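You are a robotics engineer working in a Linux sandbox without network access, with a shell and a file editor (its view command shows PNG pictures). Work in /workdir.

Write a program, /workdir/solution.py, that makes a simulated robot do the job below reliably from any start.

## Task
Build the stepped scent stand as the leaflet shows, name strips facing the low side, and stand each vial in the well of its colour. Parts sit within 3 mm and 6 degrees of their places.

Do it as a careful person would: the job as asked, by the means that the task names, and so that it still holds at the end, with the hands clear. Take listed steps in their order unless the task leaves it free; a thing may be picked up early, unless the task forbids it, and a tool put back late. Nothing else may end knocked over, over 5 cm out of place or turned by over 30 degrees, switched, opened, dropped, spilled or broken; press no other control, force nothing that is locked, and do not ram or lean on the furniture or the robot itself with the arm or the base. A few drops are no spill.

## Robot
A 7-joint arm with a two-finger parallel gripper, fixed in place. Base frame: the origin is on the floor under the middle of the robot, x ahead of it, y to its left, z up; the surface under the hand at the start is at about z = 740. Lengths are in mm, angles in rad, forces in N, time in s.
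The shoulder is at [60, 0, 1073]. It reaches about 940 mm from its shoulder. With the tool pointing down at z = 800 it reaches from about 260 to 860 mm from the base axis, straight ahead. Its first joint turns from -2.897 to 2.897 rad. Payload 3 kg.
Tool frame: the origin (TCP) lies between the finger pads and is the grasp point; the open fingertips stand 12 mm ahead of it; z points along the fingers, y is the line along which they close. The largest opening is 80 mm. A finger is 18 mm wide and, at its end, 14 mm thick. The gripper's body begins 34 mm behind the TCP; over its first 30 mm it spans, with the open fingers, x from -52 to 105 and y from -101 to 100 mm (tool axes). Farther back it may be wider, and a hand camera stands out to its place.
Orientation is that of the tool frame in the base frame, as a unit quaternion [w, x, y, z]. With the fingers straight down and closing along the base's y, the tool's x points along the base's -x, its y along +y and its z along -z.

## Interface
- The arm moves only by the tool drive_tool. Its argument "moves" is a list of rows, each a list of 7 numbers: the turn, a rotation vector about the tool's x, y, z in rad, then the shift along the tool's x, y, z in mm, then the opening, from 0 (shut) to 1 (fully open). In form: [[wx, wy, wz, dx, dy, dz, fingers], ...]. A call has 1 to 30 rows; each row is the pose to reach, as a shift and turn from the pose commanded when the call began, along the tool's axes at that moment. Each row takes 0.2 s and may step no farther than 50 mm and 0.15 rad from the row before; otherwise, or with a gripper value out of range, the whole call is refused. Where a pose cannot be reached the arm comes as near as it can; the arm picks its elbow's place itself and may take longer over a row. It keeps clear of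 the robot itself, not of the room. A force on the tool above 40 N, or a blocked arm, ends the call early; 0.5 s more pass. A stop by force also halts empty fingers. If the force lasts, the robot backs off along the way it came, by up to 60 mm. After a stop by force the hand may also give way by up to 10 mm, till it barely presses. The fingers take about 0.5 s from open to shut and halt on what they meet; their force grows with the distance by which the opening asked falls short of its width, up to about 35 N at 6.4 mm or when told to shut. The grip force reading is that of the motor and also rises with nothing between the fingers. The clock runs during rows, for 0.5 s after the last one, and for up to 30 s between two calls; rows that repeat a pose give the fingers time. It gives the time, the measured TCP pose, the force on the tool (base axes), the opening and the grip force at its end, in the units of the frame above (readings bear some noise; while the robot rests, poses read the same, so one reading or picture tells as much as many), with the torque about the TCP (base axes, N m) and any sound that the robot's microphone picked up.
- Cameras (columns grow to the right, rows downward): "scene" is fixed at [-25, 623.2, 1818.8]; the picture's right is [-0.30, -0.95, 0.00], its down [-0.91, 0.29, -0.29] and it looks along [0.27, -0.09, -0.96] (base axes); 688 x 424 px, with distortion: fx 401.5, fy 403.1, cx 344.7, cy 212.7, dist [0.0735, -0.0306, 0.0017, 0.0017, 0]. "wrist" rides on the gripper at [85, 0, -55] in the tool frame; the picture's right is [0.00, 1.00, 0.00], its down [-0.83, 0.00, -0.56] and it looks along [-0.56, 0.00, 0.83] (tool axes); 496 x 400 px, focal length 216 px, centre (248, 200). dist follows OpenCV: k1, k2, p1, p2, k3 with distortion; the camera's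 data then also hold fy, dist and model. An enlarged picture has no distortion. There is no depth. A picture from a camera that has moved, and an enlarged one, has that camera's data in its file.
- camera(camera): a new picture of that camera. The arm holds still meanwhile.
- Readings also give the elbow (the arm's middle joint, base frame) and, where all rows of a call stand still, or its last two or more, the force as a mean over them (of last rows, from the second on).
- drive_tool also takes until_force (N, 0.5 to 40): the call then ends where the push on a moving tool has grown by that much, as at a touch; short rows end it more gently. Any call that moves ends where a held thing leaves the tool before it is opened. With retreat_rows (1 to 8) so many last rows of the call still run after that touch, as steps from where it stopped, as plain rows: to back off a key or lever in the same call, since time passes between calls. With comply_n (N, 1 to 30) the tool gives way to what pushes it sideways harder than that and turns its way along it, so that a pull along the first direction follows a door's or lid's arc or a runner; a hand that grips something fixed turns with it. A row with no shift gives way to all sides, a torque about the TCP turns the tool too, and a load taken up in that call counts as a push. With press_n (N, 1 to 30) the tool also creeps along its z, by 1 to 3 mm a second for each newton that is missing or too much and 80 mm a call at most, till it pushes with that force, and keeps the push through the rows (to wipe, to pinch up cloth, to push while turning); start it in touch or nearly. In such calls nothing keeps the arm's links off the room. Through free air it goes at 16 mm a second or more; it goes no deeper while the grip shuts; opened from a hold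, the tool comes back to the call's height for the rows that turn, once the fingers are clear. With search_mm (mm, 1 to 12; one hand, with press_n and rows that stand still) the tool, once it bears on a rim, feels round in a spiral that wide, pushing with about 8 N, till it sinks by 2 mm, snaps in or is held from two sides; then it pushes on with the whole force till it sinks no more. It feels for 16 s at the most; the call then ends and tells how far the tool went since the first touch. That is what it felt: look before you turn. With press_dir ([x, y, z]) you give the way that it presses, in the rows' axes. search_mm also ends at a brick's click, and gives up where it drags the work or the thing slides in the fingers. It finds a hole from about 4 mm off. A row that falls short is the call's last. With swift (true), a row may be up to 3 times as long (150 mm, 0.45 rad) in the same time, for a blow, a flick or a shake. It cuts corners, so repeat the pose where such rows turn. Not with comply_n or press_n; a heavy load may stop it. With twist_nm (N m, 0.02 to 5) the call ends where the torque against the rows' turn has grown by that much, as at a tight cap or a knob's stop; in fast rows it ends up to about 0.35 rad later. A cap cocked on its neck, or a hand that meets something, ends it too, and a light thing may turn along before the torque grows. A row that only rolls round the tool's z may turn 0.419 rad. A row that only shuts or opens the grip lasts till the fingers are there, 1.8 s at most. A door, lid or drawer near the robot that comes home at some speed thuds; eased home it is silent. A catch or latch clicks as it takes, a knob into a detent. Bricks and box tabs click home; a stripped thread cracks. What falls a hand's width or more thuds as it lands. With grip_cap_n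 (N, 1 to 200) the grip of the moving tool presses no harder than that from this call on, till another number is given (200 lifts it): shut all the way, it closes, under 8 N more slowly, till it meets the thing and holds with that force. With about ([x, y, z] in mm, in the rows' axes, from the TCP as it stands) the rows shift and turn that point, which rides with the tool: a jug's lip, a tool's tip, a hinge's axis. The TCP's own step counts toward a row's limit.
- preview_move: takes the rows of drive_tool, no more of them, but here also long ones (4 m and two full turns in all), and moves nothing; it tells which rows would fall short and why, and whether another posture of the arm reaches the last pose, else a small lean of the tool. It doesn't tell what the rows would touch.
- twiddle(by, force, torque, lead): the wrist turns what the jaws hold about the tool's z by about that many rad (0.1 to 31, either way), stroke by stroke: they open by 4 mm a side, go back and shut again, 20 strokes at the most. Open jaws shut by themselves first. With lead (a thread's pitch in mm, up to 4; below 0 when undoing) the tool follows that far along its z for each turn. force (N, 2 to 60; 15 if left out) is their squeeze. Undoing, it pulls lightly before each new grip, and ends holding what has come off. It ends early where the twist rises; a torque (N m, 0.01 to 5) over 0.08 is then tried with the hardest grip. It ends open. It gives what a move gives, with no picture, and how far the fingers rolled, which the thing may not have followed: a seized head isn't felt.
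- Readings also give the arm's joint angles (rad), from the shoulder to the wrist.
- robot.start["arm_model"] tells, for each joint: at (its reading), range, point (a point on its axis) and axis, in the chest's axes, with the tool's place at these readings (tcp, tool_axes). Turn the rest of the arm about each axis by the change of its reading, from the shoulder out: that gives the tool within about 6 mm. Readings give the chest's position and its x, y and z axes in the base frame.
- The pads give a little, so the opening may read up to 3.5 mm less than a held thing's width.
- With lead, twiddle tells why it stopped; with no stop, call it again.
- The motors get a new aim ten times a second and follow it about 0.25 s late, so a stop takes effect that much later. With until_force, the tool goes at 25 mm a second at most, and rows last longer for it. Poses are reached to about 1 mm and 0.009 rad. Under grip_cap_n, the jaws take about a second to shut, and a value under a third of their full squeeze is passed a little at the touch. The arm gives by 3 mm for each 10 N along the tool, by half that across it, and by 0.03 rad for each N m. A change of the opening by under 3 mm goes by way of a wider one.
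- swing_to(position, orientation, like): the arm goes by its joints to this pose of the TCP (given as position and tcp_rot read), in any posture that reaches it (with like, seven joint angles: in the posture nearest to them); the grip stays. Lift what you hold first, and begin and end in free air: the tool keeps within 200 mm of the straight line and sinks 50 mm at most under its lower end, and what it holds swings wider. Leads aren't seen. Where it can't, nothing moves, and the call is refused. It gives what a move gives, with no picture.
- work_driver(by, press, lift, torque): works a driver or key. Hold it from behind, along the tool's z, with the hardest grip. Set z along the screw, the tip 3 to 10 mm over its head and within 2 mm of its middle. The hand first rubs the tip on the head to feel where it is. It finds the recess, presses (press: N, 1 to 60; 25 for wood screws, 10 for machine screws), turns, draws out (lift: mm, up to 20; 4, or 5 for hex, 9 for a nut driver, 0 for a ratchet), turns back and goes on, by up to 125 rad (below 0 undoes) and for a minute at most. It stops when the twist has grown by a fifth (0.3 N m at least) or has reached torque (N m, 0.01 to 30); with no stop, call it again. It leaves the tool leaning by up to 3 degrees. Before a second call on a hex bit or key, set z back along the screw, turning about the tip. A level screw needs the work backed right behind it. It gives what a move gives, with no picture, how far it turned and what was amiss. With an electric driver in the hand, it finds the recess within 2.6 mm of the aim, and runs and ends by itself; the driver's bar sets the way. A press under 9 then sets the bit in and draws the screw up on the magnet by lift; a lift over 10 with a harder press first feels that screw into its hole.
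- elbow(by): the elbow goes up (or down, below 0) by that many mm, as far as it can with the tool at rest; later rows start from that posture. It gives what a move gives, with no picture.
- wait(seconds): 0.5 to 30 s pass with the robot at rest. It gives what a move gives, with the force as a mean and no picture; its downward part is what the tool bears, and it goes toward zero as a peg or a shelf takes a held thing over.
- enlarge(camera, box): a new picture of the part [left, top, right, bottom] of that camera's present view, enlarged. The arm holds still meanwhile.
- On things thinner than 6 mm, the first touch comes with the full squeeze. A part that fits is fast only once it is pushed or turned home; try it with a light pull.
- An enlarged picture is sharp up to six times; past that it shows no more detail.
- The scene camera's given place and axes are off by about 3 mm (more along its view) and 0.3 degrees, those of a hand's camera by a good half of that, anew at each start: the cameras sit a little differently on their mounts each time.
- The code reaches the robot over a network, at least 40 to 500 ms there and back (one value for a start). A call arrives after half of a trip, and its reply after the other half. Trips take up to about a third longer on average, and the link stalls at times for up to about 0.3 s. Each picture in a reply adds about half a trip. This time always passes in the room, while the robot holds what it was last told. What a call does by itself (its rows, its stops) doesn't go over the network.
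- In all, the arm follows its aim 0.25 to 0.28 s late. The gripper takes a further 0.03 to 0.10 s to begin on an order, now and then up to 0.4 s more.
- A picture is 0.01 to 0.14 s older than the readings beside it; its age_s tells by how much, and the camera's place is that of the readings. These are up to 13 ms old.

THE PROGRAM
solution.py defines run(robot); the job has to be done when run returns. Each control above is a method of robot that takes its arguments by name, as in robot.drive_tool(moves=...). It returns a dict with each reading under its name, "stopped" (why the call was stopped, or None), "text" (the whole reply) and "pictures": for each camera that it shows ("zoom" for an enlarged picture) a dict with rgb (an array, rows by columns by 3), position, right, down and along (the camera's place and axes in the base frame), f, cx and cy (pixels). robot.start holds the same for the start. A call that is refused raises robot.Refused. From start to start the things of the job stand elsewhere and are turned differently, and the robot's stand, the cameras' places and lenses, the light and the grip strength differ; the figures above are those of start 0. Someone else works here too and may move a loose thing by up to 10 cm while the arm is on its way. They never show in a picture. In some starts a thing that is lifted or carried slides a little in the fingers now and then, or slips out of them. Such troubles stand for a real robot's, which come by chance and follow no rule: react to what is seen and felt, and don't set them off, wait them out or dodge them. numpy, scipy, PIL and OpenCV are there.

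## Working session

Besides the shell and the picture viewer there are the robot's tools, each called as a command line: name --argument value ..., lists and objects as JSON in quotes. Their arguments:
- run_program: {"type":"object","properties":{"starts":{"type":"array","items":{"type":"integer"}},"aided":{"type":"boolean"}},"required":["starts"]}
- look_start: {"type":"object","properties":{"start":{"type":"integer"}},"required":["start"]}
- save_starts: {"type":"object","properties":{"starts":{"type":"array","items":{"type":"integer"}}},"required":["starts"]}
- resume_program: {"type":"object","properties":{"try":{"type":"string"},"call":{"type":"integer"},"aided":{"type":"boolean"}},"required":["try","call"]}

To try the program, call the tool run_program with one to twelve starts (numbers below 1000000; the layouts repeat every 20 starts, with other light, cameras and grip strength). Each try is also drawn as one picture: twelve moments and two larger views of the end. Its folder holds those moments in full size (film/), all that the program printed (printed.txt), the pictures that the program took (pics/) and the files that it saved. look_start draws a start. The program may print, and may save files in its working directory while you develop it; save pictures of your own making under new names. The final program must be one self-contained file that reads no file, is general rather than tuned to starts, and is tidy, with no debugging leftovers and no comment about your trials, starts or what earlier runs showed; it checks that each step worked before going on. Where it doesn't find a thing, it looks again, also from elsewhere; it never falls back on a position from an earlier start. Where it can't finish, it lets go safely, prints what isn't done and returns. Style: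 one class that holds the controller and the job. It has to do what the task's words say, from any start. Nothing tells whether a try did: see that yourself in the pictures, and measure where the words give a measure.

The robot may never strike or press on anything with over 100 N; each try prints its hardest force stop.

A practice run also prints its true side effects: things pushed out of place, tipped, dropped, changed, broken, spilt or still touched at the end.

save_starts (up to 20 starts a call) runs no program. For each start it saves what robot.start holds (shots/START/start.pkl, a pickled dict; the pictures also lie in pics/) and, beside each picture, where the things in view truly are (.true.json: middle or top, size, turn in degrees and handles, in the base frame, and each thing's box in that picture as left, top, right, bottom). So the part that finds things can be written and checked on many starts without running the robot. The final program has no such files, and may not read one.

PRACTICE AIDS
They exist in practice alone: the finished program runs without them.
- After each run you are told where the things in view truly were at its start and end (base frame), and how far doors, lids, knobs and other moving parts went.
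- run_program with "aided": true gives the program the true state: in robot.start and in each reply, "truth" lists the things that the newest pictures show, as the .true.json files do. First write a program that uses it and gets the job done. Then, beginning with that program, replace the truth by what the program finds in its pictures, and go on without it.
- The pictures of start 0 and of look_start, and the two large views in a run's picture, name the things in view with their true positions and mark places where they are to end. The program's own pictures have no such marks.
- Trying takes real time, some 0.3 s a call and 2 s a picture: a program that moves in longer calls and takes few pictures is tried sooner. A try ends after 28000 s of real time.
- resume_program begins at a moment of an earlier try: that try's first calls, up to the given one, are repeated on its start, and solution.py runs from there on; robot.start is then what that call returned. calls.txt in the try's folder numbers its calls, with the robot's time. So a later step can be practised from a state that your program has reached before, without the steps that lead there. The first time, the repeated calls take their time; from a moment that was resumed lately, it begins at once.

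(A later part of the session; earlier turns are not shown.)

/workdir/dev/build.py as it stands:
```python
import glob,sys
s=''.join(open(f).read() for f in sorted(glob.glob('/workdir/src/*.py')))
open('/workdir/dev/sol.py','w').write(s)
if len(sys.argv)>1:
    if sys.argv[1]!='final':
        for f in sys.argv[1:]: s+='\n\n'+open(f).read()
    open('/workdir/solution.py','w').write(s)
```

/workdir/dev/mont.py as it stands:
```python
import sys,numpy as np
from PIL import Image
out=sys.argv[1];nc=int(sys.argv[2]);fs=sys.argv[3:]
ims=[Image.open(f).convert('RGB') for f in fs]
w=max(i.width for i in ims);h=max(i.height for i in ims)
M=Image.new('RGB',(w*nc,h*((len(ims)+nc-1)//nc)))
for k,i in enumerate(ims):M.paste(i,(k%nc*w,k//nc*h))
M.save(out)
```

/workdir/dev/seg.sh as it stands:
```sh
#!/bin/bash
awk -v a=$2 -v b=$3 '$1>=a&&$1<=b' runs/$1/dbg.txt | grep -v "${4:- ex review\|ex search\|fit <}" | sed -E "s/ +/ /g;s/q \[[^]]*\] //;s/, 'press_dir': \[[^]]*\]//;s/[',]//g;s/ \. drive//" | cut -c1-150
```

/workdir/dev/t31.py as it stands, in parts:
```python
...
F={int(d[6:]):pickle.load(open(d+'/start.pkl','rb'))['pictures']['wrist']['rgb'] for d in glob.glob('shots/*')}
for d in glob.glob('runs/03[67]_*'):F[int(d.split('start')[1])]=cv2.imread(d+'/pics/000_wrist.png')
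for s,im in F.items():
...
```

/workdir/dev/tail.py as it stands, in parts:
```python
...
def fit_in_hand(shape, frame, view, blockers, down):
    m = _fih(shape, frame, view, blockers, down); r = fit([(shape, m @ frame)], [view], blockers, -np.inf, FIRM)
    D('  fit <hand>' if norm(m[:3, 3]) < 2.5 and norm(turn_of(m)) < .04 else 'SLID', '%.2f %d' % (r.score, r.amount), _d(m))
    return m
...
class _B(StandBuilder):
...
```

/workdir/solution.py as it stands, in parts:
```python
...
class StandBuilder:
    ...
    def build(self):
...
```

View /workdir/view/m1.png

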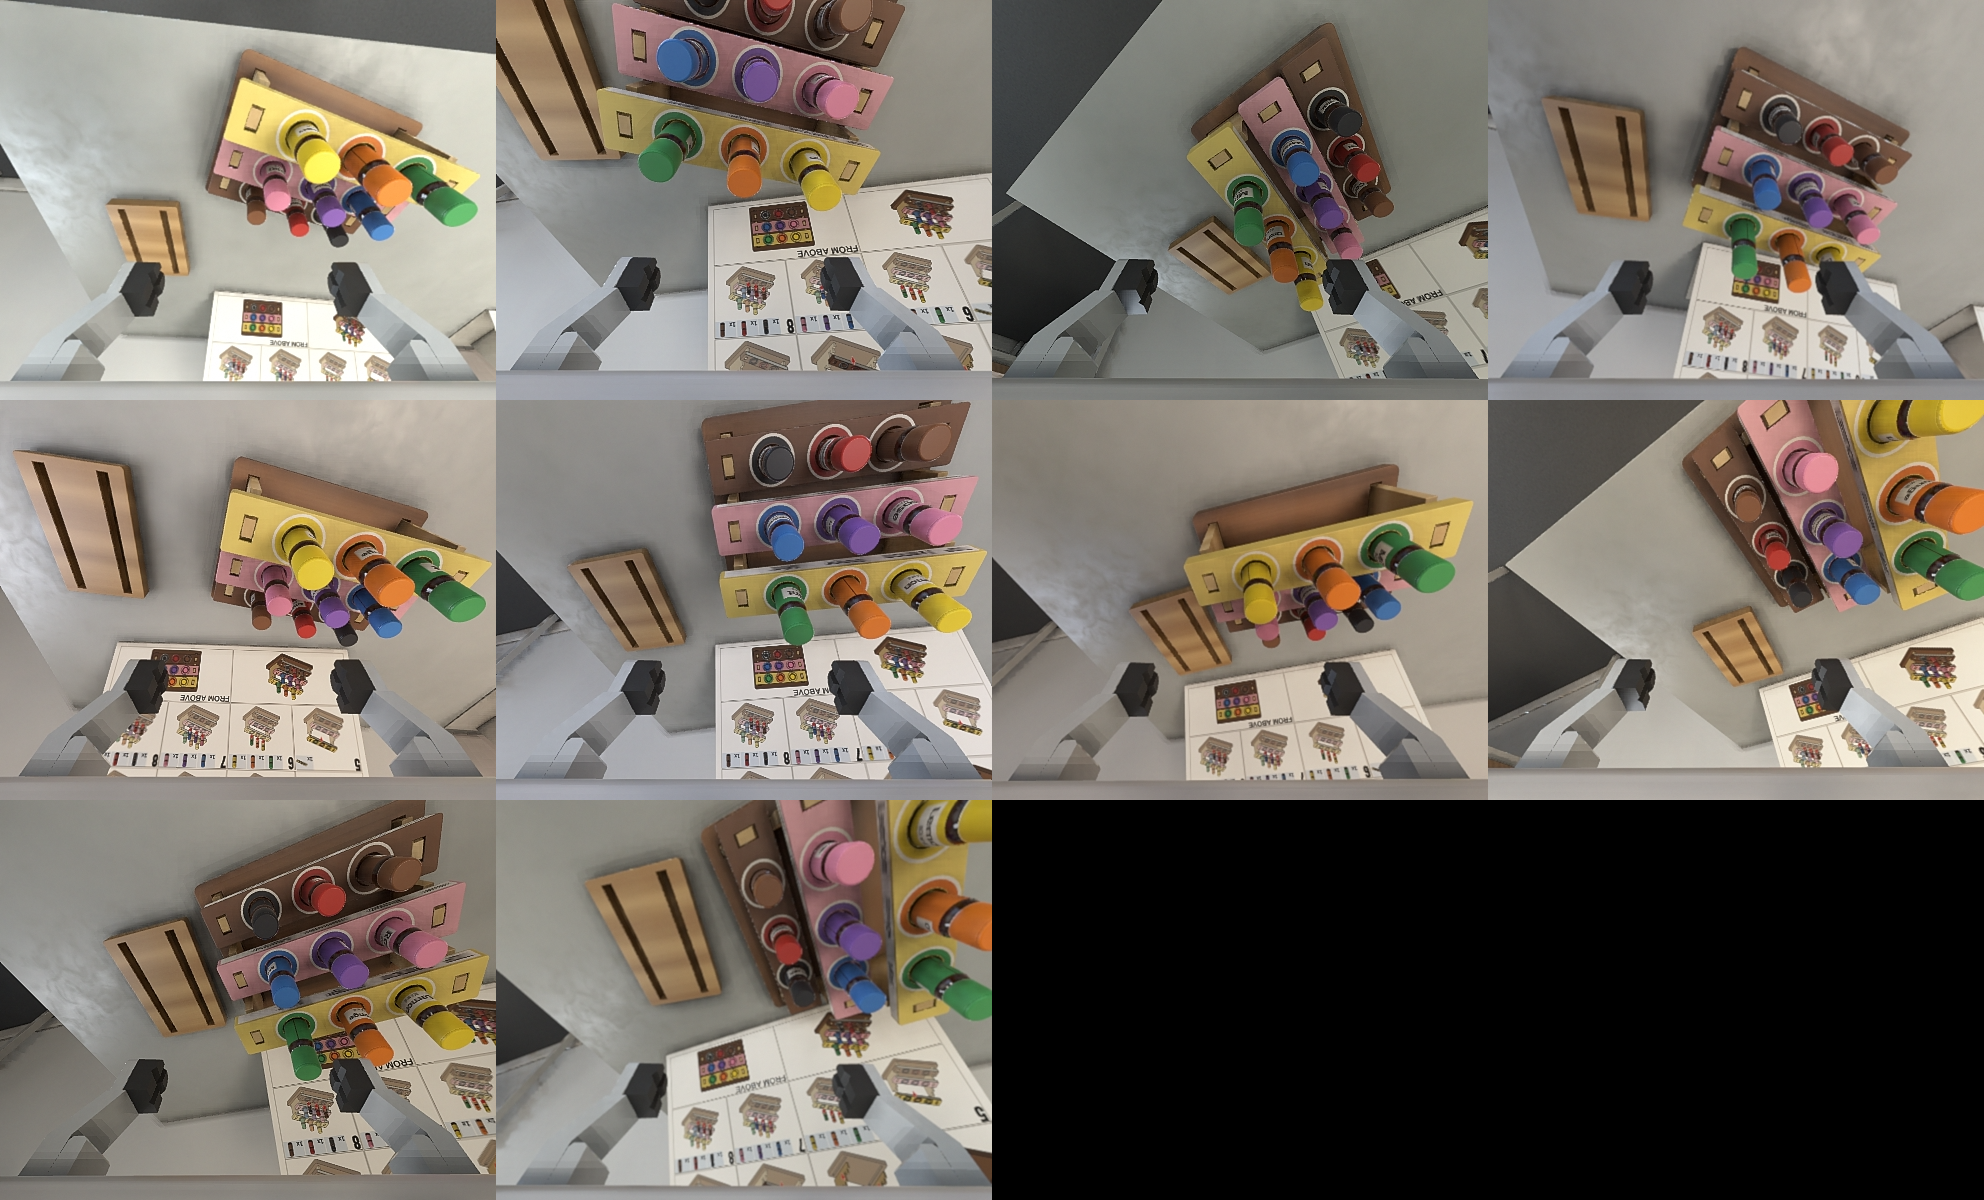

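run_program --starts '[360,361,362,363,364,365,366,367,368,369]'

```text
start 360: the program ran to its end; ended at 717 s after 427 calls; force stops 0; side effects: none; picture: runs/048_start360/film.png
truly, at the start (base frame, mm): slotted base middle [425.0, 536.0, 751.0], turned 52.0 degrees; stepped cheek middle [571.0, 470.0, 799.0], turned -49.0 degrees; stepped cheek middle [613.0, 422.0, 799.0], turned -49.0 degrees; base note shelf middle [175.0, 742.0, 748.0], turned 59.0 degrees; brown scent vial middle [533.0, 245.0, 772.0], turned -130.0 degrees; red scent vial middle [421.0, 316.0, 772.0], turned 63.0 degrees; black scent vial middle [243.0, 491.0, 772.0], turned -18.0 degrees; heart note shelf middle [45.0, 799.0, 748.0], turned -111.0 degrees; pink scent vial middle [635.0, 349.0, 772.0], turned 64.0 degrees; purple scent vial middle [491.0, 267.0, 772.0], turned -28.0 degrees; blue scent vial middle [561.0, 280.0, 772.0], turned 102.0 degrees; top note shelf middle [309.0, 662.0, 748.0], turned 38.0 degrees; yellow scent vial middle [723.0, 375.0, 772.0], turned -34.0 degrees; orange scent vial middle [368.0, 362.0, 772.0], turned -95.0 degrees; green scent vial middle [625.0, 282.0, 772.0], turned -109.0 degrees
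truly, at the end (base frame, mm): slotted base middle [425.0, 536.0, 751.0], turned 52.0 degrees; stepped cheek middle [481.0, 609.0, 805.0], turned 52.0 degrees; stepped cheek middle [368.0, 464.0, 805.0], turned 52.0 degrees; base note shelf middle [464.0, 506.0, 784.0], turned 52.0 degrees; brown scent vial middle [431.0, 465.0, 813.0], turned 177.0 degrees; red scent vial middle [463.0, 506.0, 813.0], turned 11.0 degrees; black scent vial middle [496.0, 547.0, 813.0], turned -161.0 degrees; heart note shelf middle [425.0, 537.0, 818.0], turned 53.0 degrees; pink scent vial middle [394.0, 496.0, 847.0], turned -3.0 degrees; purple scent vial middle [424.0, 537.0, 847.0], turned 83.0 degrees; blue scent vial middle [457.0, 578.0, 847.0], turned 34.0 degrees; top note shelf middle [385.0, 568.0, 852.0], turned 52.0 degrees; yellow scent vial middle [353.0, 527.0, 881.0], turned 3.0 degrees; orange scent vial middle [386.0, 568.0, 881.0], turned -74.0 degrees; green scent vial middle [417.0, 609.0, 881.0], turned -87.0 degrees; cheek rack middle [591.0, 446.0, 749.0], turned -48.0 degrees
At the purple vial: the purple vial slipped out.
The stand is built and filled.

start 361: the program ran to its end; ended at 656 s after 408 calls; force stops 0; side effects: none; picture: runs/048_start361/film.png
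truly, at the start (base frame, mm): slotted base middle [638.0, 276.0, 751.0], turned -49.0 degrees; stepped cheek middle [840.0, 160.0, 799.0], turned -29.0 degrees; stepped cheek middle [896.0, 129.0, 799.0], turned -29.0 degrees; base note shelf middle [429.0, 444.0, 748.0], turned 41.0 degrees; brown scent vial middle [748.0, -44.0, 772.0], turned 59.0 degrees; red scent vial middle [510.0, 156.0, 772.0], turned -129.0 degrees; black scent vial middle [804.0, -77.0, 772.0], turned -29.0 degrees; heart note shelf middle [357.0, 567.0, 748.0], turned -142.0 degrees; pink scent vial middle [747.0, 22.0, 772.0], turned 117.0 degrees; purple scent vial middle [687.0, 5.0, 772.0], turned 40.0 degrees; blue scent vial middle [831.0, -26.0, 772.0], turned -5.0 degrees; top note shelf middle [482.0, 375.0, 748.0], turned 39.0 degrees; yellow scent vial middle [802.0, 314.0, 772.0], turned 107.0 degrees; orange scent vial middle [615.0, 75.0, 772.0], turned -82.0 degrees; green scent vial middle [448.0, 213.0, 772.0], turned 162.0 degrees
truly, at the end (base frame, mm): slotted base middle [636.0, 274.0, 751.0], turned -50.0 degrees; stepped cheek middle [576.0, 344.0, 805.0], turned 130.0 degrees; stepped cheek middle [695.0, 204.0, 805.0], turned 130.0 degrees; base note shelf middle [674.0, 306.0, 784.0], turned 130.0 degrees; brown scent vial middle [708.0, 266.0, 813.0], turned 68.0 degrees; red scent vial middle [674.0, 305.0, 813.0], turned 1.0 degrees; black scent vial middle [640.0, 345.0, 813.0], turned -169.0 degrees; heart note shelf middle [636.0, 274.0, 818.0], turned 130.0 degrees; pink scent vial middle [670.0, 234.0, 847.0], turned 157.0 degrees; purple scent vial middle [636.0, 274.0, 847.0], turned 80.0 degrees; blue scent vial middle [603.0, 314.0, 847.0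], turned 34.0 degrees; top note shelf middle [598.0, 242.0, 852.0], turned 130.0 degrees; yellow scent vial middle [632.0, 202.0, 881.0], turned 133.0 degrees; orange scent vial middle [598.0, 242.0, 881.0], turned -87.0 degrees; green scent vial middle [565.0, 282.0, 881.0], turned 157.0 degrees; leaflet middle [798.0, 541.0, 873.0], turned -43.0 degrees
At the heart note shelf: not seen where it was: heart note shelf.
The stand is built and filled.

start 362: the program ran to its end; ended at 827 s after 403 calls; force stops 0; side effects: none; picture: runs/048_start362/film.png
truly, at the start (base frame, mm): slotted base middle [436.0, 414.0, 751.0], turned 53.0 degrees; stepped cheek middle [594.0, 258.0, 799.0], turned -46.0 degrees; stepped cheek middle [639.0, 212.0, 799.0], turned -46.0 degrees; base note shelf middle [249.0, 580.0, 748.0], turned 51.0 degrees; brown scent vial middle [547.0, 41.0, 772.0], turned -119.0 degrees; red scent vial middle [296.0, 273.0, 772.0], turned -17.0 degrees; black scent vial middle [160.0, 429.0, 772.0], turned -105.0 degrees; heart note shelf middle [46.0, 630.0, 748.0], turned -123.0 degrees; pink scent vial middle [478.0, 111.0, 772.0], turned -146.0 degrees; purple scent vial middle [378.0, 235.0, 772.0], turned -50.0 degrees; blue scent vial middle [464.0, 7.0, 772.0], turned -132.0 degrees; top note shelf middle [305.0, 487.0, 748.0], turned 44.0 degrees; yellow scent vial middle [566.0, 311.0, 772.0], turned 167.0 degrees; orange scent vial middle [621.0, 109.0, 772.0], turned -94.0 degrees; green scent vial middle [560.0, -12.0, 772.0], turned 143.0 degrees
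truly, at the end (base frame, mm): slotted base middle [436.0, 414.0, 751.0], turned 53.0 degrees; stepped cheek middle [491.0, 488.0, 805.0], turned 53.0 degrees; stepped cheek middle [381.0, 341.0, 805.0], turned 53.0 degrees; base note shelf middle [476.0, 385.0, 784.0], turned 53.0 degrees; brown scent vial middle [444.0, 344.0, 813.0], turned -139.0 degrees; red scent vial middle [475.0, 385.0, 813.0], turned -90.0 degrees; black scent vial middle [507.0, 426.0, 813.0], turned 158.0 degrees; heart note shelf middle [436.0, 415.0, 818.0], turned 53.0 degrees; pink scent vial middle [406.0, 373.0, 847.0], turned 162.0 degrees; purple scent vial middle [437.0, 415.0, 847.0], turned -148.0 degrees; blue scent vial middle [468.0, 456.0, 847.0], turned -168.0 degrees; top note shelf middle [396.0, 445.0, 852.0], turned 53.0 degrees; yellow scent vial middle [365.0, 404.0, 881.0], turned -169.0 degrees; orange scent vial middle [396.0, 446.0, 881.0], turned -56.0 degrees; green scent vial middle [427.0, 487.0, 881.0], turned -149.0 degrees; cheek rack middle [617.0, 235.0, 749.0], turned -46.0 degrees
At the top note shelf: not seen where it was: top note shelf.
The stand is built and filled.

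start 363: the program ran to its end; ended at 701 s after 401 calls; force stops 0; side effects: none; picture: runs/048_start363/film.png
truly, at the start (base frame, mm): slotted base middle [494.0, 567.0, 751.0], turned -142.0 degrees; stepped cheek middle [615.0, 363.0, 799.0], turned -17.0 degrees; stepped cheek middle [676.0, 345.0, 799.0], turned -17.0 degrees; base note shelf middle [328.0, 716.0, 748.0], turned 46.0 degrees; brown scent vial middle [484.0, 308.0, 772.0], turned 101.0 degrees; red scent vial middle [377.0, 397.0, 772.0], turned 65.0 degrees; black scent vial middle [304.0, 482.0, 772.0], turned 131.0 degrees; heart note shelf middle [237.0, 841.0, 748.0], turned 7.0 degrees; pink scent vial middle [431.0, 325.0, 772.0], turned 138.0 degrees; purple scent vial middle [784.0, 440.0, 772.0], turned -21.0 degrees; blue scent vial middle [509.0, 232.0, 772.0], turned 48.0 degrees; top note shelf middle [314.0, 602.0, 748.0], turned 45.0 degrees; yellow scent vial middle [466.0, 210.0, 772.0], turned 128.0 degrees; orange scent vial middle [587.0, 156.0, 772.0], turned 88.0 degrees; green scent vial middle [695.0, 220.0, 772.0], turned 177.0 degrees; cheek rack middle [645.0, 354.0, 749.0], turned -17.0 degrees
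truly, at the end (base frame, mm): slotted base middle [494.0, 567.0, 751.0], turned -142.0 degrees; stepped cheek middle [421.0, 511.0, 805.0], turned 38.0 degrees; stepped cheek middle [566.0, 624.0, 805.0], turned 38.0 degrees; base note shelf middle [523.0, 528.0, 784.0], turned 38.0 degrees; brown scent vial middle [482.0, 497.0, 813.0], turned 33.0 degrees; red scent vial middle [523.0, 529.0, 813.0], turned -18.0 degrees; black scent vial middle [564.0, 560.0, 813.0], turned -130.0 degrees; heart note shelf middle [494.0, 568.0, 818.0], turned 38.0 degrees; pink scent vial middle [453.0, 535.0, 847.0], turned 54.0 degrees; purple scent vial middle [494.0, 568.0, 847.0], turned 77.0 degrees; blue scent vial middle [535.0, 599.0, 847.0], turned -19.0 degrees; top note shelf middle [463.0, 608.0, 852.0], turned 38.0 degrees; yellow scent vial middle [422.0, 576.0, 881.0], turned 150.0 degrees; orange scent vial middle [463.0, 608.0, 881.0], turned 126.0 degrees; green scent vial middle [504.0, 640.0, 881.0], turned -145.0 degrees; cheek rack middle [645.0, 354.0, 749.0], turned -17.0 degrees
The stand is built and filled.

start 364: the program ran to its end; ended at 709 s after 435 calls; force stops 0; side effects: none; picture: runs/048_start364/film.png
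truly, at the start (base frame, mm): slotted base middle [259.0, 484.0, 751.0], turned -51.0 degrees; stepped cheek middle [417.0, 349.0, 799.0], turned -45.0 degrees; stepped cheek middle [462.0, 303.0, 799.0], turned -45.0 degrees; base note shelf middle [148.0, 761.0, 748.0], turned 46.0 degrees; brown scent vial middle [203.0, 299.0, 772.0], turned -162.0 degrees; red scent vial middle [278.0, 275.0, 772.0], turned 104.0 degrees; black scent vial middle [126.0, 405.0, 772.0], turned 141.0 degrees; heart note shelf middle [29.0, 778.0, 748.0], turned 65.0 degrees; pink scent vial middle [546.0, 293.0, 772.0], turned -165.0 degrees; purple scent vial middle [376.0, 554.0, 772.0], turned -47.0 degrees; blue scent vial middle [342.0, 223.0, 772.0], turned -101.0 degrees; top note shelf middle [123.0, 618.0, 748.0], turned 47.0 degrees; yellow scent vial middle [477.0, 243.0, 772.0], turned 155.0 degrees; orange scent vial middle [255.0, 228.0, 772.0], turned 6.0 degrees; green scent vial middle [157.0, 359.0, 772.0], turned 149.0 degrees; leaflet middle [489.0, 645.0, 873.0], turned -41.0 degrees
truly, at the end (base frame, mm): slotted base middle [259.0, 484.0, 751.0], turned -51.0 degrees; stepped cheek middle [317.0, 412.0, 805.0], turned 129.0 degrees; stepped cheek middle [201.0, 555.0, 805.0], turned 129.0 degrees; base note shelf middle [298.0, 515.0, 784.0], turned 129.0 degrees; brown scent vial middle [331.0, 474.0, 813.0], turned 134.0 degrees; red scent vial middle [298.0, 514.0, 813.0], turned 173.0 degrees; black scent vial middle [265.0, 555.0, 813.0], turned 141.0 degrees; heart note shelf middle [259.0, 484.0, 818.0], turned 129.0 degrees; pink scent vial middle [292.0, 443.0, 847.0], turned -156.0 degrees; purple scent vial middle [259.0, 484.0, 847.0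], turned -68.0 degrees; blue scent vial middle [227.0, 525.0, 847.0], turned 103.0 degrees; top note shelf middle [220.0, 453.0, 852.0], turned 129.0 degrees; yellow scent vial middle [253.0, 413.0, 881.0], turned -166.0 degrees; orange scent vial middle [220.0, 453.0, 881.0], turned 45.0 degrees; green scent vial middle [188.0, 494.0, 881.0], turned 158.0 degrees; cheek rack middle [439.0, 326.0, 749.0], turned -45.0 degrees
At the black vial: the black vial slipped out.
The stand is built and filled.

start 365: the program ran to its end; ended at 696 s after 457 calls; force stops 0; side effects: none; picture: runs/048_start365/film.png
truly, at the start (base frame, mm): slotted base middle [602.0, 417.0, 751.0], turned 145.0 degrees; stepped cheek middle [776.0, 307.0, 799.0], turned -27.0 degrees; stepped cheek middle [833.0, 278.0, 799.0], turned -27.0 degrees; base note shelf middle [356.0, 554.0, 748.0], turned -124.0 degrees; brown scent vial middle [543.0, 210.0, 772.0], turned -117.0 degrees; red scent vial middle [584.0, 94.0, 772.0], turned -81.0 degrees; black scent vial middle [655.0, 112.0, 772.0], turned 159.0 degrees; heart note shelf middle [276.0, 675.0, 748.0], turned -109.0 degrees; pink scent vial middle [842.0, 141.0, 772.0], turned -171.0 degrees; purple scent vial middle [497.0, 320.0, 772.0], turned -54.0 degrees; blue scent vial middle [659.0, 172.0, 772.0], turned -155.0 degrees; top note shelf middle [431.0, 504.0, 748.0], turned 42.0 degrees; yellow scent vial middle [916.0, 242.0, 772.0], turned 165.0 degrees; orange scent vial middle [447.0, 367.0, 772.0], turned -124.0 degrees; green scent vial middle [606.0, 203.0, 772.0], turned 86.0 degrees
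truly, at the end (base frame, mm): slotted base middle [602.0, 417.0, 751.0], turned 145.0 degrees; stepped cheek middle [678.0, 365.0, 805.0], turned -35.0 degrees; stepped cheek middle [527.0, 470.0, 805.0], turned -35.0 degrees; base note shelf middle [574.0, 377.0, 784.0], turned -35.0 degrees; brown scent vial middle [532.0, 407.0, 813.0], turned 119.0 degrees; red scent vial middle [575.0, 377.0, 813.0], turned 169.0 degrees; black scent vial middle [617.0, 347.0, 813.0], turned 49.0 degrees; heart note shelf middle [603.0, 417.0, 818.0], turned -35.0 degrees; pink scent vial middle [560.0, 447.0, 847.0], turned -115.0 degrees; purple scent vial middle [603.0, 417.0, 847.0], turned 136.0 degrees; blue scent vial middle [646.0, 388.0, 847.0], turned 81.0 degrees; top note shelf middle [632.0, 459.0, 852.0], turned -35.0 degrees; yellow scent vial middle [589.0, 489.0, 881.0], turned 85.0 degrees; orange scent vial middle [632.0, 459.0, 881.0], turned -129.0 degrees; green scent vial middle [675.0, 429.0, 881.0], turned 110.0 degrees; cheek rack middle [805.0, 293.0, 749.0], turned -27.0 degrees
At the top note shelf: the top note shelf slipped out.
At the top note shelf: the top note shelf slipped out.
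The stand is built and filled.

start 366: the program ran to its end; ended at 975 s after 537 calls; force stops 0; side effects: none; picture: runs/048_start366/film.png
truly, at the start (base frame, mm): slotted base middle [472.0, 501.0, 751.0], turned -45.0 degrees; stepped cheek middle [674.0, 448.0, 799.0], turned -61.0 degrees; stepped cheek middle [705.0, 392.0, 799.0], turned -61.0 degrees; base note shelf middle [278.0, 712.0, 748.0], turned 38.0 degrees; brown scent vial middle [314.0, 485.0, 772.0], turned -132.0 degrees; red scent vial middle [601.0, 630.0, 772.0], turned 136.0 degrees; black scent vial middle [755.0, 332.0, 772.0], turned 10.0 degrees; heart note shelf middle [164.0, 739.0, 748.0], turned -148.0 degrees; pink scent vial middle [391.0, 336.0, 772.0], turned -168.0 degrees; purple scent vial middle [527.0, 314.0, 772.0], turned 108.0 degrees; blue scent vial middle [584.0, 229.0, 772.0], turned -92.0 degrees; top note shelf middle [328.0, 614.0, 748.0], turned -151.0 degrees; yellow scent vial middle [574.0, 125.0, 772.0], turned -25.0 degrees; orange scent vial middle [648.0, 178.0, 772.0], turned 7.0 degrees; green scent vial middle [636.0, 567.0, 772.0], turned -103.0 degrees
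truly, at the end (base frame, mm): slotted base middle [472.0, 501.0, 751.0], turned -45.0 degrees; stepped cheek middle [537.0, 436.0, 805.0], turned 135.0 degrees; stepped cheek middle [407.0, 566.0, 805.0], turned 135.0 degrees; base note shelf middle [507.0, 536.0, 784.0], turned 135.0 degrees; brown scent vial middle [543.0, 499.0, 813.0], turned -57.0 degrees; red scent vial middle [506.0, 535.0, 813.0], turned -43.0 degrees; black scent vial middle [470.0, 572.0, 813.0], turned -155.0 degrees; heart note shelf middle [472.0, 501.0, 818.0], turned 135.0 degrees; pink scent vial middle [509.0, 465.0, 847.0], turned -168.0 degrees; purple scent vial middle [472.0, 501.0, 847.0], turned 78.0 degrees; blue scent vial middle [435.0, 538.0, 847.0], turned -78.0 degrees; top note shelf middle [437.0, 466.0, 852.0], turned 135.0 degrees; yellow scent vial middle [474.0, 430.0, 881.0], turned 5.0 degrees; orange scent vial middle [437.0, 466.0, 881.0], turned 36.0 degrees; green scent vial middle [401.0, 502.0, 881.0], turned -87.0 degrees; cheek rack middle [689.0, 420.0, 749.0], turned -61.0 degrees
At the second cheek: the second cheek does not go in.
At the second cheek: the second cheek does not go in.
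At the second cheek: the second cheek does not go in.
At the second cheek: the second cheek does not go in.
At the second cheek: the second cheek does not go in.
At the first cheek: the first cheek does not go in.
At the first cheek: the first cheek does not go in.
At the first cheek: the first cheek does not go in.
The stand is built and filled.

start 367: the program ran to its end; ended at 822 s after 457 calls; force stops 0; side effects: none; picture: runs/048_start367/film.png
truly, at the start (base frame, mm): slotted base middle [474.0, 317.0, 751.0], turned 36.0 degrees; stepped cheek middle [759.0, 247.0, 799.0], turned -36.0 degrees; stepped cheek middle [811.0, 209.0, 799.0], turned -36.0 degrees; base note shelf middle [351.0, 537.0, 748.0], turned 45.0 degrees; brown scent vial middle [683.0, 114.0, 772.0], turned -68.0 degrees; red scent vial middle [747.0, 80.0, 772.0], turned -35.0 degrees; black scent vial middle [590.0, 26.0, 772.0], turned 59.0 degrees; heart note shelf middle [272.0, 617.0, 748.0], turned -156.0 degrees; pink scent vial middle [664.0, 299.0, 772.0], turned 171.0 degrees; purple scent vial middle [551.0, 481.0, 772.0], turned 109.0 degrees; blue scent vial middle [709.0, 4.0, 772.0], turned 127.0 degrees; top note shelf middle [401.0, 458.0, 748.0], turned 43.0 degrees; yellow scent vial middle [587.0, 216.0, 772.0], turned 103.0 degrees; orange scent vial middle [898.0, 181.0, 772.0], turned 105.0 degrees; green scent vial middle [655.0, 442.0, 772.0], turned -60.0 degrees
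truly, at the end (base frame, mm): slotted base middle [475.0, 317.0, 751.0], turned 36.0 degrees; stepped cheek middle [400.0, 263.0, 805.0], turned 36.0 degrees; stepped cheek middle [550.0, 370.0, 805.0], turned 36.0 degrees; base note shelf middle [504.0, 276.0, 784.0], turned 36.0 degrees; brown scent vial middle [461.0, 246.0, 813.0], turned 27.0 degrees; red scent vial middle [504.0, 277.0, 813.0], turned 91.0 degrees; black scent vial middle [546.0, 307.0, 813.0], turned 24.0 degrees; heart note shelf middle [476.0, 317.0, 818.0], turned 36.0 degrees; pink scent vial middle [434.0, 287.0, 847.0], turned 86.0 degrees; purple scent vial middle [476.0, 317.0, 847.0], turned -65.0 degrees; blue scent vial middle [518.0, 347.0, 847.0], turned 73.0 degrees; top note shelf middle [446.0, 357.0, 852.0], turned 36.0 degrees; yellow scent vial middle [405.0, 327.0, 881.0], turned 137.0 degrees; orange scent vial middle [447.0, 357.0, 881.0], turned -69.0 degrees; green scent vial middle [489.0, 388.0, 881.0], turned -66.0 degrees; cheek rack middle [786.0, 228.0, 749.0], turned -36.0 degrees
At the second cheek: the second cheek does not go in.
At the second cheek: the second cheek does not go in.
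At the green vial: the green vial slipped out.
The stand is built and filled.

start 368: the program ran to its end; ended at 712 s after 448 calls; force stops 0; side effects: none; picture: runs/048_start368/film.png
truly, at the start (base frame, mm): slotted base middle [577.0, 390.0, 751.0], turned 53.0 degrees; stepped cheek middle [749.0, 270.0, 799.0], turned -31.0 degrees; stepped cheek middle [804.0, 237.0, 799.0], turned -31.0 degrees; base note shelf middle [358.0, 547.0, 748.0], turned 54.0 degrees; brown scent vial middle [525.0, 206.0, 772.0], turned 86.0 degrees; red scent vial middle [668.0, -28.0, 772.0], turned 103.0 degrees; black scent vial middle [338.0, 303.0, 772.0], turned -93.0 degrees; heart note shelf middle [240.0, 662.0, 748.0], turned -146.0 degrees; pink scent vial middle [450.0, 290.0, 772.0], turned -169.0 degrees; purple scent vial middle [694.0, 14.0, 772.0], turned -22.0 degrees; blue scent vial middle [392.0, 282.0, 772.0], turned 145.0 degrees; top note shelf middle [441.0, 507.0, 748.0], turned 49.0 degrees; yellow scent vial middle [443.0, 234.0, 772.0], turned 44.0 degrees; orange scent vial middle [615.0, 174.0, 772.0], turned -60.0 degrees; green scent vial middle [346.0, 395.0, 772.0], turned -113.0 degrees
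truly, at the end (base frame, mm): slotted base middle [571.0, 396.0, 751.0], turned 53.0 degrees; stepped cheek middle [515.0, 322.0, 805.0], turned 53.0 degrees; stepped cheek middle [626.0, 469.0, 805.0], turned 53.0 degrees; base note shelf middle [610.0, 366.0, 784.0], turned 53.0 degrees; brown scent vial middle [578.0, 325.0, 813.0], turned 79.0 degrees; red scent vial middle [610.0, 366.0, 813.0], turned 81.0 degrees; black scent vial middle [642.0, 408.0, 813.0], turned -128.0 degrees; heart note shelf middle [571.0, 395.0, 818.0], turned 53.0 degrees; pink scent vial middle [540.0, 354.0, 847.0], turned -50.0 degrees; purple scent vial middle [571.0, 395.0, 847.0], turned -74.0 degrees; blue scent vial middle [603.0, 437.0, 847.0], turned 64.0 degrees; top note shelf middle [531.0, 426.0, 852.0], turned 53.0 degrees; yellow scent vial middle [500.0, 385.0, 881.0], turned 52.0 degrees; orange scent vial middle [531.0, 427.0, 881.0], turned -38.0 degrees; green scent vial middle [562.0, 467.0, 881.0], turned -120.0 degrees; cheek rack middle [777.0, 253.0, 749.0], turned -31.0 degrees
At the second cheek: the second cheek does not go in.
At the base note shelf: the base note shelf slipped out.
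At the heart note shelf: the heart note shelf slipped out.
At the heart note shelf: the heart note shelf slipped out.
The stand is built and filled.

start 369: the program ran to its end; ended at 1075 s after 539 calls; force stops 0; side effects: none; picture: runs/048_start369/film.png
truly, at the start (base frame, mm): slotted base middle [710.0, 393.0, 751.0], turned 44.0 degrees; stepped cheek middle [799.0, 270.0, 799.0], turned -35.0 degrees; stepped cheek middle [852.0, 233.0, 799.0], turned -35.0 degrees; base note shelf middle [481.0, 561.0, 748.0], turned 57.0 degrees; brown scent vial middle [703.0, 129.0, 772.0], turned -171.0 degrees; red scent vial middle [843.0, 78.0, 772.0], turned -59.0 degrees; black scent vial middle [633.0, 143.0, 772.0], turned 120.0 degrees; heart note shelf middle [395.0, 679.0, 748.0], turned -112.0 degrees; pink scent vial middle [575.0, 188.0, 772.0], turned 10.0 degrees; purple scent vial middle [922.0, 163.0, 772.0], turned 116.0 degrees; blue scent vial middle [716.0, 60.0, 772.0], turned 37.0 degrees; top note shelf middle [573.0, 504.0, 748.0], turned -136.0 degrees; yellow scent vial middle [542.0, 347.0, 772.0], turned 164.0 degrees; orange scent vial middle [767.0, 103.0, 772.0], turned -4.0 degrees; green scent vial middle [584.0, 245.0, 772.0], turned 23.0 degrees; cheek rack middle [825.0, 251.0, 749.0], turned -35.0 degrees
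truly, at the end (base frame, mm): slotted base middle [707.0, 391.0, 751.0], turned 43.0 degrees; stepped cheek middle [640.0, 328.0, 805.0], turned -137.0 degrees; stepped cheek middle [774.0, 454.0, 805.0], turned -137.0 degrees; base note shelf middle [673.0, 427.0, 784.0], turned -137.0 degrees; brown scent vial middle [711.0, 462.0, 813.0], turned 127.0 degrees; red scent vial middle [674.0, 427.0, 813.0], turned -105.0 degrees; black scent vial middle [636.0, 392.0, 813.0], turned 88.0 degrees; heart note shelf middle [707.0, 391.0, 818.0], turned -136.0 degrees; pink scent vial middle [744.0, 427.0, 847.0], turned 127.0 degrees; purple scent vial middle [707.0, 390.0, 847.0], turned 54.0 degrees; blue scent vial middle [669.0, 355.0, 847.0], turned 171.0 degrees; top note shelf middle [741.0, 355.0, 852.0], turned -137.0 degrees; yellow scent vial middle [780.0, 390.0, 881.0], turned 162.0 degrees; orange scent vial middle [741.0, 355.0, 881.0], turned 10.0 degrees; green scent vial middle [703.0, 319.0, 881.0], turned 21.0 degrees; cheek rack middle [825.0, 251.0, 749.0], turned -36.0 degrees
At the first cheek: the first cheek does not go in.
At the first cheek: the first cheek does not go in.
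At the top note shelf: not seen where it was: top note shelf.
The stand is built and filled.
```

```bash
cd /workdir && ls runs/048_start366/pics/*wrist.png | sed 's/.*\///;s/_wrist.png//' | sed -n 12,75p | tr '\n' ' '; echo; sed -n 26,125p runs/048_start366/calls.txt | awk '{printf "%s%s ",substr($4,1,1),($4=="camera"?$1:sprintf("%.1f",$2-p));p=$2}'; python3 dev/mont.py view/m1.png 3 $(ls runs/048_start366/pics/*wrist.png | sed -n '15,20p')
```

```text
041 044 048 053 060 063 071 077 080 087 089 094 096 099 100 104 106 113 115 119 121 128 130 133 135 144 146 149 154 157 161 165 169 176 179 190 193 195 203 208 210 212 213 216 219 225 227 231 233 240 244 247 251 255 260 262 266 270 273 278 282 287 289 294 
d36.2 c27 d2.7 c29 d2.8 c31 d2.7 c33 d34.9 c35 d2.2 d1.0 d1.0 c39 d1.2 d1.0 d2.6 c43 d1.6 d3.0 d5.2 d3.8 c48 d4.7 c50 d2.1 d1.0 d0.9 d2.4 d2.4 d3.0 c57 d2.4 e1.2 e1.5 d1.6 c62 d4.6 c64 d2.0 d1.0 d1.0 d2.5 d2.4 c70 d3.6 c72 d1.8 d5.3 d2.8 c76 d2.7 c78 d3.0 c80 c81 d5.9 d2.6 c84 d4.6 c86 d1.9 d1.0 d1.1 d1.9 d2.4 c92 d3.6 c94 d2.2 d2.6 c97 d4.5 c99 d1.9 d1.0 d1.0 d2.3 d2.4 c105 d3.7 c107 d3.3 c109 d4.5 c111 d1.9 d1.0 d0.9 d1.0 d1.9 d2.3 d3.0 c119 d2.2 c121 d4.6 c123 d1.9 d1.0 
```

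View /workdir/view/m1.png

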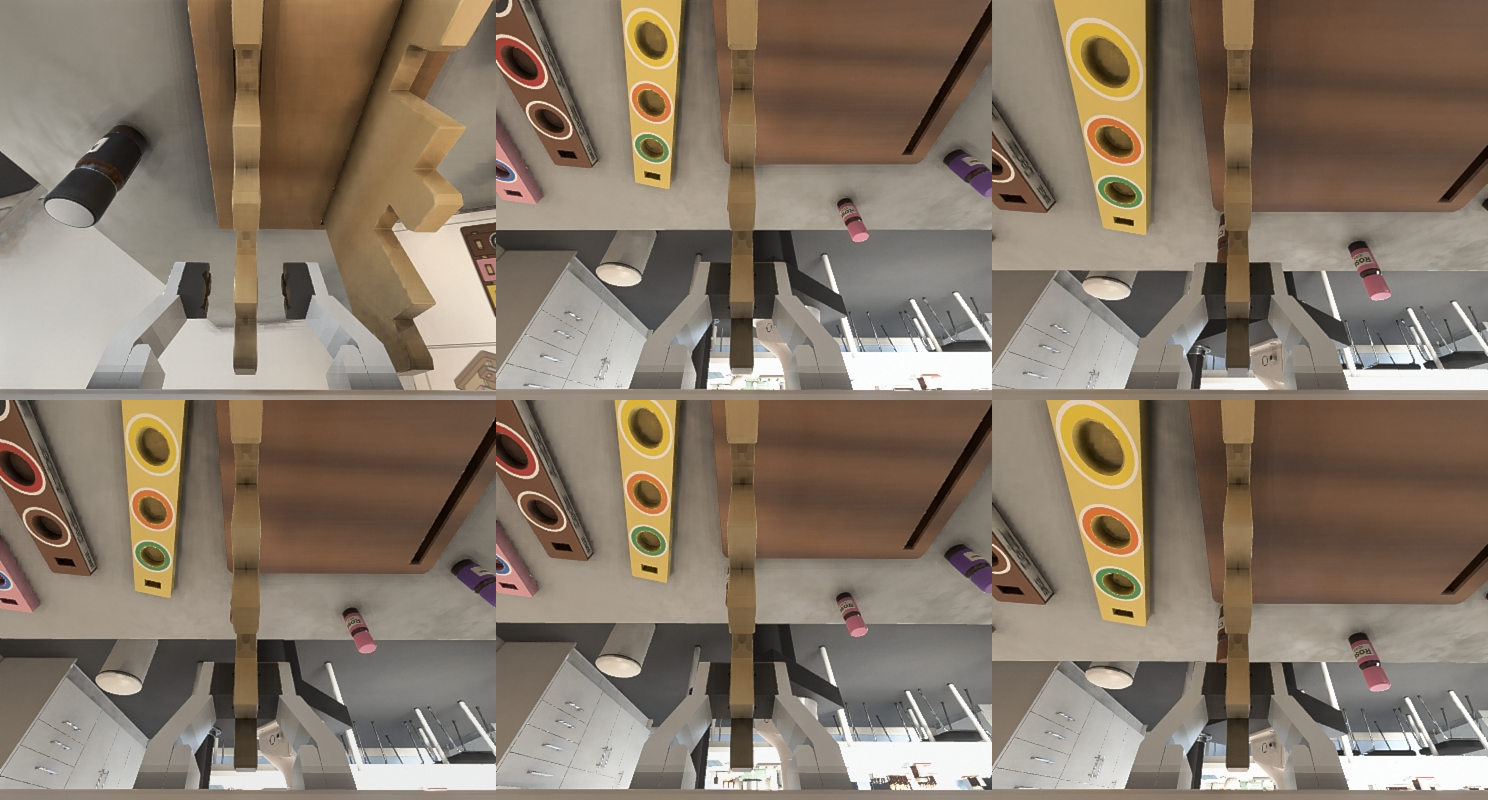

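```bash
cd /workdir && cat > dev/cheeks_only.py <<'E'
_B.to_do = lambda s: [n for n in list(s.seats)[:2] if n not in s.done]
_B.inspect = lambda s: None
E
python3 dev/build.py dev/tail.py dev/cheeks_only.py
```

```text
(no output)
```

run_program --starts '[366,367,369]'

```text
start 366: the program ran to its end; ended at 293 s after 153 calls; force stops 0; side effects: none; picture: runs/049_start366/film.png
truly, at the start (base frame, mm): slotted base middle [472.0, 501.0, 751.0], turned -45.0 degrees; stepped cheek middle [674.0, 448.0, 799.0], turned -61.0 degrees; stepped cheek middle [705.0, 392.0, 799.0], turned -61.0 degrees; base note shelf middle [278.0, 712.0, 748.0], turned 38.0 degrees; brown scent vial middle [314.0, 485.0, 772.0], turned -132.0 degrees; red scent vial middle [601.0, 630.0, 772.0], turned 136.0 degrees; black scent vial middle [755.0, 332.0, 772.0], turned 10.0 degrees; heart note shelf middle [164.0, 739.0, 748.0], turned -148.0 degrees; pink scent vial middle [391.0, 336.0, 772.0], turned -168.0 degrees; purple scent vial middle [527.0, 314.0, 772.0], turned 108.0 degrees; blue scent vial middle [584.0, 229.0, 772.0], turned -92.0 degrees; top note shelf middle [328.0, 614.0, 748.0], turned -151.0 degrees; yellow scent vial middle [574.0, 125.0, 772.0], turned -25.0 degrees; orange scent vial middle [648.0, 178.0, 772.0], turned 7.0 degrees; green scent vial middle [636.0, 567.0, 772.0], turned -103.0 degrees
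truly, at the end (base frame, mm): slotted base middle [472.0, 501.0, 751.0], turned -45.0 degrees; stepped cheek middle [537.0, 435.0, 805.0], turned 135.0 degrees; stepped cheek middle [408.0, 566.0, 805.0], turned 135.0 degrees; base note shelf middle [278.0, 712.0, 748.0], turned 38.0 degrees; brown scent vial middle [314.0, 485.0, 772.0], turned -132.0 degrees; red scent vial middle [601.0, 630.0, 772.0], turned 136.0 degrees; heart note shelf middle [164.0, 739.0, 748.0], turned -148.0 degrees; pink scent vial middle [391.0, 336.0, 772.0], turned -168.0 degrees; purple scent vial middle [527.0, 314.0, 772.0], turned 108.0 degrees; blue scent vial middle [584.0, 229.0, 772.0], turned -92.0 degrees; top note shelf middle [328.0, 614.0, 748.0], turned -151.0 degrees; yellow scent vial middle [574.0, 125.0, 772.0], turned -25.0 degrees; orange scent vial middle [648.0, 178.0, 772.0], turned 7.0 degrees; cheek rack middle [689.0, 420.0, 749.0], turned -61.0 degrees; leaflet middle [663.0, 753.0, 873.0], turned -47.0 degrees
At the second cheek: the second cheek does not go in.
At the first cheek: the first cheek does not go in.
At the first cheek: the first cheek does not go in.
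At the first cheek: the first cheek does not go in.
The stand is built and filled.

start 367: the program ran to its end; ended at 172 s after 89 calls; force stops 0; side effects: none; picture: runs/049_start367/film.png
truly, at the start (base frame, mm): slotted base middle [474.0, 317.0, 751.0], turned 36.0 degrees; stepped cheek middle [759.0, 247.0, 799.0], turned -36.0 degrees; stepped cheek middle [811.0, 209.0, 799.0], turned -36.0 degrees; base note shelf middle [351.0, 537.0, 748.0], turned 45.0 degrees; brown scent vial middle [683.0, 114.0, 772.0], turned -68.0 degrees; red scent vial middle [747.0, 80.0, 772.0], turned -35.0 degrees; black scent vial middle [590.0, 26.0, 772.0], turned 59.0 degrees; heart note shelf middle [272.0, 617.0, 748.0], turned -156.0 degrees; pink scent vial middle [664.0, 299.0, 772.0], turned 171.0 degrees; purple scent vial middle [551.0, 481.0, 772.0], turned 109.0 degrees; blue scent vial middle [709.0, 4.0, 772.0], turned 127.0 degrees; top note shelf middle [401.0, 458.0, 748.0], turned 43.0 degrees; yellow scent vial middle [587.0, 216.0, 772.0], turned 103.0 degrees; orange scent vial middle [898.0, 181.0, 772.0], turned 105.0 degrees; green scent vial middle [655.0, 442.0, 772.0], turned -60.0 degrees
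truly, at the end (base frame, mm): slotted base middle [475.0, 317.0, 751.0], turned 36.0 degrees; stepped cheek middle [400.0, 263.0, 805.0], turned 36.0 degrees; stepped cheek middle [550.0, 370.0, 805.0], turned 36.0 degrees; base note shelf middle [351.0, 537.0, 748.0], turned 45.0 degrees; brown scent vial middle [683.0, 114.0, 772.0], turned -68.0 degrees; red scent vial middle [747.0, 80.0, 772.0], turned -35.0 degrees; black scent vial middle [590.0, 26.0, 772.0], turned 59.0 degrees; heart note shelf middle [272.0, 617.0, 748.0], turned -156.0 degrees; pink scent vial middle [664.0, 299.0, 772.0], turned 171.0 degrees; purple scent vial middle [551.0, 481.0, 772.0], turned 109.0 degrees; blue scent vial middle [709.0, 4.0, 772.0], turned 127.0 degrees; top note shelf middle [401.0, 458.0, 748.0], turned 43.0 degrees; yellow scent vial middle [587.0, 216.0, 772.0], turned 103.0 degrees; orange scent vial middle [898.0, 181.0, 772.0], turned 105.0 degrees; green scent vial middle [655.0, 442.0, 772.0], turned -60.0 degrees
The stand is built and filled.

start 369: the program ran to its end; ended at 333 s after 167 calls; force stops 0; side effects: none; picture: runs/049_start369/film.png
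truly, at the start (base frame, mm): slotted base middle [710.0, 393.0, 751.0], turned 44.0 degrees; stepped cheek middle [799.0, 270.0, 799.0], turned -35.0 degrees; stepped cheek middle [852.0, 233.0, 799.0], turned -35.0 degrees; base note shelf middle [481.0, 561.0, 748.0], turned 57.0 degrees; brown scent vial middle [703.0, 129.0, 772.0], turned -171.0 degrees; red scent vial middle [843.0, 78.0, 772.0], turned -59.0 degrees; black scent vial middle [633.0, 143.0, 772.0], turned 120.0 degrees; heart note shelf middle [395.0, 679.0, 748.0], turned -112.0 degrees; pink scent vial middle [575.0, 188.0, 772.0], turned 10.0 degrees; purple scent vial middle [922.0, 163.0, 772.0], turned 116.0 degrees; blue scent vial middle [716.0, 60.0, 772.0], turned 37.0 degrees; top note shelf middle [573.0, 504.0, 748.0], turned -136.0 degrees; yellow scent vial middle [542.0, 347.0, 772.0], turned 164.0 degrees; orange scent vial middle [767.0, 103.0, 772.0], turned -4.0 degrees; green scent vial middle [584.0, 245.0, 772.0], turned 23.0 degrees; cheek rack middle [825.0, 251.0, 749.0], turned -35.0 degrees
truly, at the end (base frame, mm): slotted base middle [710.0, 393.0, 751.0], turned 44.0 degrees; stepped cheek middle [644.0, 328.0, 805.0], turned -136.0 degrees; stepped cheek middle [776.0, 457.0, 805.0], turned -136.0 degrees; base note shelf middle [481.0, 561.0, 748.0], turned 57.0 degrees; brown scent vial middle [703.0, 129.0, 772.0], turned -171.0 degrees; red scent vial middle [843.0, 78.0, 772.0], turned -59.0 degrees; black scent vial middle [633.0, 143.0, 772.0], turned 120.0 degrees; heart note shelf middle [395.0, 679.0, 748.0], turned -112.0 degrees; pink scent vial middle [575.0, 188.0, 772.0], turned 10.0 degrees; purple scent vial middle [922.0, 163.0, 772.0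], turned 116.0 degrees; blue scent vial middle [716.0, 60.0, 772.0], turned 37.0 degrees; top note shelf middle [557.0, 522.0, 748.0], turned 46.0 degrees; yellow scent vial middle [542.0, 347.0, 772.0], turned 164.0 degrees; orange scent vial middle [767.0, 103.0, 772.0], turned -4.0 degrees; green scent vial middle [584.0, 245.0, 772.0], turned 23.0 degrees; cheek rack middle [825.0, 251.0, 749.0], turned -35.0 degrees
At the second cheek: the second cheek does not go in.
At the second cheek: the hand has no room to set the second cheek down.
At the second cheek: the hand has no room to set the second cheek down.
The stand is built and filled.
```

```bash
cd /workdir && cp dev/keep/final6.py solution.py; f(){ grep -E "SURVEY|TAKE|PUT|hand>|SLID|lowered|press_n|PRINT|review (first|second) cheek" $1 | sed "s/ q \[.*//;s/'press_dir': \[[^]]*\],\?//;s/paint [0-9./]*//;s/  */ /g;s/lowered None//;s/. drive//;s/'//g;s/ex review//;s/fit <hand>/H/" | cut -c1-110; }; f runs/049_start366/dbg.txt | sed -n 1,26p; echo; f runs/049_start369/dbg.txt | grep -v "cheek \[" | sed -n 1,30p
```

```text
33 SURVEY lost set() mount [1.1 0.1 2.8] [-0.2 0.1 -0.2] floor 739.60
33 TAKE second cheek cost 2.2 [ 0. 35.5 87. ] tilt 10 10 open 33
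35  first cheek [674.3 448.2 743.6] 0.63 214 [ 0.1 0.2 -0. ] [0. 0. 0.3]
35  second cheek [705. 392.1 743.6] 0.77 163 [0.2 0.5 0. ] [-0. -0. 0.2]
39  first cheek [674.3 448.4 743.6] 0.59 222 [ 0.4 0.2 -0. ] [0. 0. 0.1]
39  second cheek [705. 392.4 743.6] 0.74 166 [0.4 0.2 0. ] [-0. 0. 0.]
42  over 0.4 [ 0.6 1.1 -22.3] [0. 0. 0.]
43  first cheek [674.3 448.2 743.6] 0.64 194 [ 0.2 -0.1 -0. ] [0. 0. 0.1]
43  second cheek [705. 392.2 743.6] 0.82 159 [ 0.2 -0. 0. ] [ 0. -0. 0.]
45 PUT second cheek seat
48 H 0.68 130 [-0.3 0.7 0. ] [ 0.2 -0.8 0. ]
50 H 0.70 132 [-0. 0.2 -0.5] [-0. -0.7 0.1]
54  over 8.0 [ 0.5 -0.4 -11.2] [ 0.3 -0. -0.2]
55  8 {press_n: 8, comply_n: 1.5} [381.2, 539.9, 839.2] F [0.4, -0.7, 8.4] w 8.8
55 PRINT At the second cheek: the second cheek does not go in.
57 SLID 0.66 123 [ 0.5 0. -0.3] [-0.1 4.4 -0.1]
57 PUT second cheek seat
62 H 0.60 123 [ 0.1 -0.2 -0.2] [-0.1 0. 0. ]
64 H 0.73 123 [0.2 0.2 0.2] [0. 0. 0.1]
68  over 5.4 [ 1.1 0.9 -14.5] [ 0. 0.1 -0.4]
69 H 0.73 123 [-0. -0.2 0.1] [ 0. 0.1 -0.1]
72 TAKE first cheek cost 2.1 [ 0. 35.5 82. ] tilt 10 10 open 33
75  first cheek [674.4 448.3 743.6] 0.73 158 [-0.8 -0.3 0. ] [-0. -0. -0.2]
79  first cheek [674.4 448.5 743.6] 0.72 165 [0.2 0.1 0. ] [ 0. -0. -0.]
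83  over -0.5 [ -1.1 -0. -25.1] [ 0.5 0.1 -0.1]
84  first cheek [674.5 448.4 743.6] 0.80 141 [0.2 0.1 0. ] [-0. 0. -0.]

29 SURVEY lost set() mount [-0.5 -1.6 -2.7] [-0.2 -0.1 0. ] floor 739.62
29 TAKE top note shelf cost 0.6 [ 0. 0. 15.] tilt 0 0 open 68
42  over 0.7 [ 1.4 1.7 -23. ] [0. 0. 0.]
45 PUT top note shelf [556.4 521.5 739.6]
49 H 0.80 253 [ 0.3 0.4 -0.6] [-0. -0.2 -0.1]
51 H 0.81 249 [ 0.2 -0.5 0.4] [-0. 0.2 -0. ]
54  over 5.1 [ 0.7 -0.2 -19.4] [-0.2 0.1 -0. ]
55 H 0.81 250 [-0.1 0.5 -0.4] [-0. -0. 0.1]
58 TAKE second cheek cost 5.9 [ 0. -14.5 53. ] tilt 10 10 open 33
67  over -0.4 [ -0.8 0.5 -23.7] [0. 0. 0.]
73 H 0.71 99 [ 0.8 -0.1 -0.3] [ 0. 0. -0.1]
75 H 0.77 99 [-0.4 -0.1 0.2] [ 0. -0.1 -0. ]
81  over 17.3 [ 0.9 0.1 -1.9] [-0. -0.1 -0.1]
82  8 {press_n: 8, comply_n: 1.5} [638.2, 339.0, 814.4] F [-1.0, -0.6, 8.0] w 8.8
83  3 {press_n: 8, search_mm: 3.5} [637.1, 336.4, 807.2] F [-0.5, 0.4, -0.3] w 8.8
84  5 {press_n: 8, comply_n: 1.5} [637.3, 336.5, 807.2] F [1.0, 0.5, 4.4] w 8.8
84 PRINT At the second cheek: the second cheek does not go in.
86 H 0.70 99 [ 0.1 -0. 0.1] [-0. -0.4 0. ]
86 PUT second cheek seat
86 PRINT At the second cheek: the hand has no room to set the second cheek down.
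87 H 0.70 100 [ 0.1 -0. 0.1] [-0. -0.1 0. ]
92 H 0.76 96 [-0.4 0.3 -0.5] [-0. -0.2 0.2]
94 H 0.80 95 [ 0.2 -0.1 -0.1] [ 0.1 -0.1 -0.2]
96 H 0.76 97 [-0.2 0.1 0.5] [-0. -0. 0.1]
97 H 0.77 99 [-0.1 -0. 0.1] [-0. 0. 0.]
97 PUT second cheek seat
97 PRINT At the second cheek: the hand has no room to set the second cheek down.
98 H 0.77 97 [-0. -0. 0.] [-0. 0. 0.]
100 H 0.74 97 [ 0.2 -0.2 -0.6] [ 0. 0.2 -0.2]
102 H 0.81 97 [ 0.2 -0.1 -0.1] [-0. -0. -0.]
```

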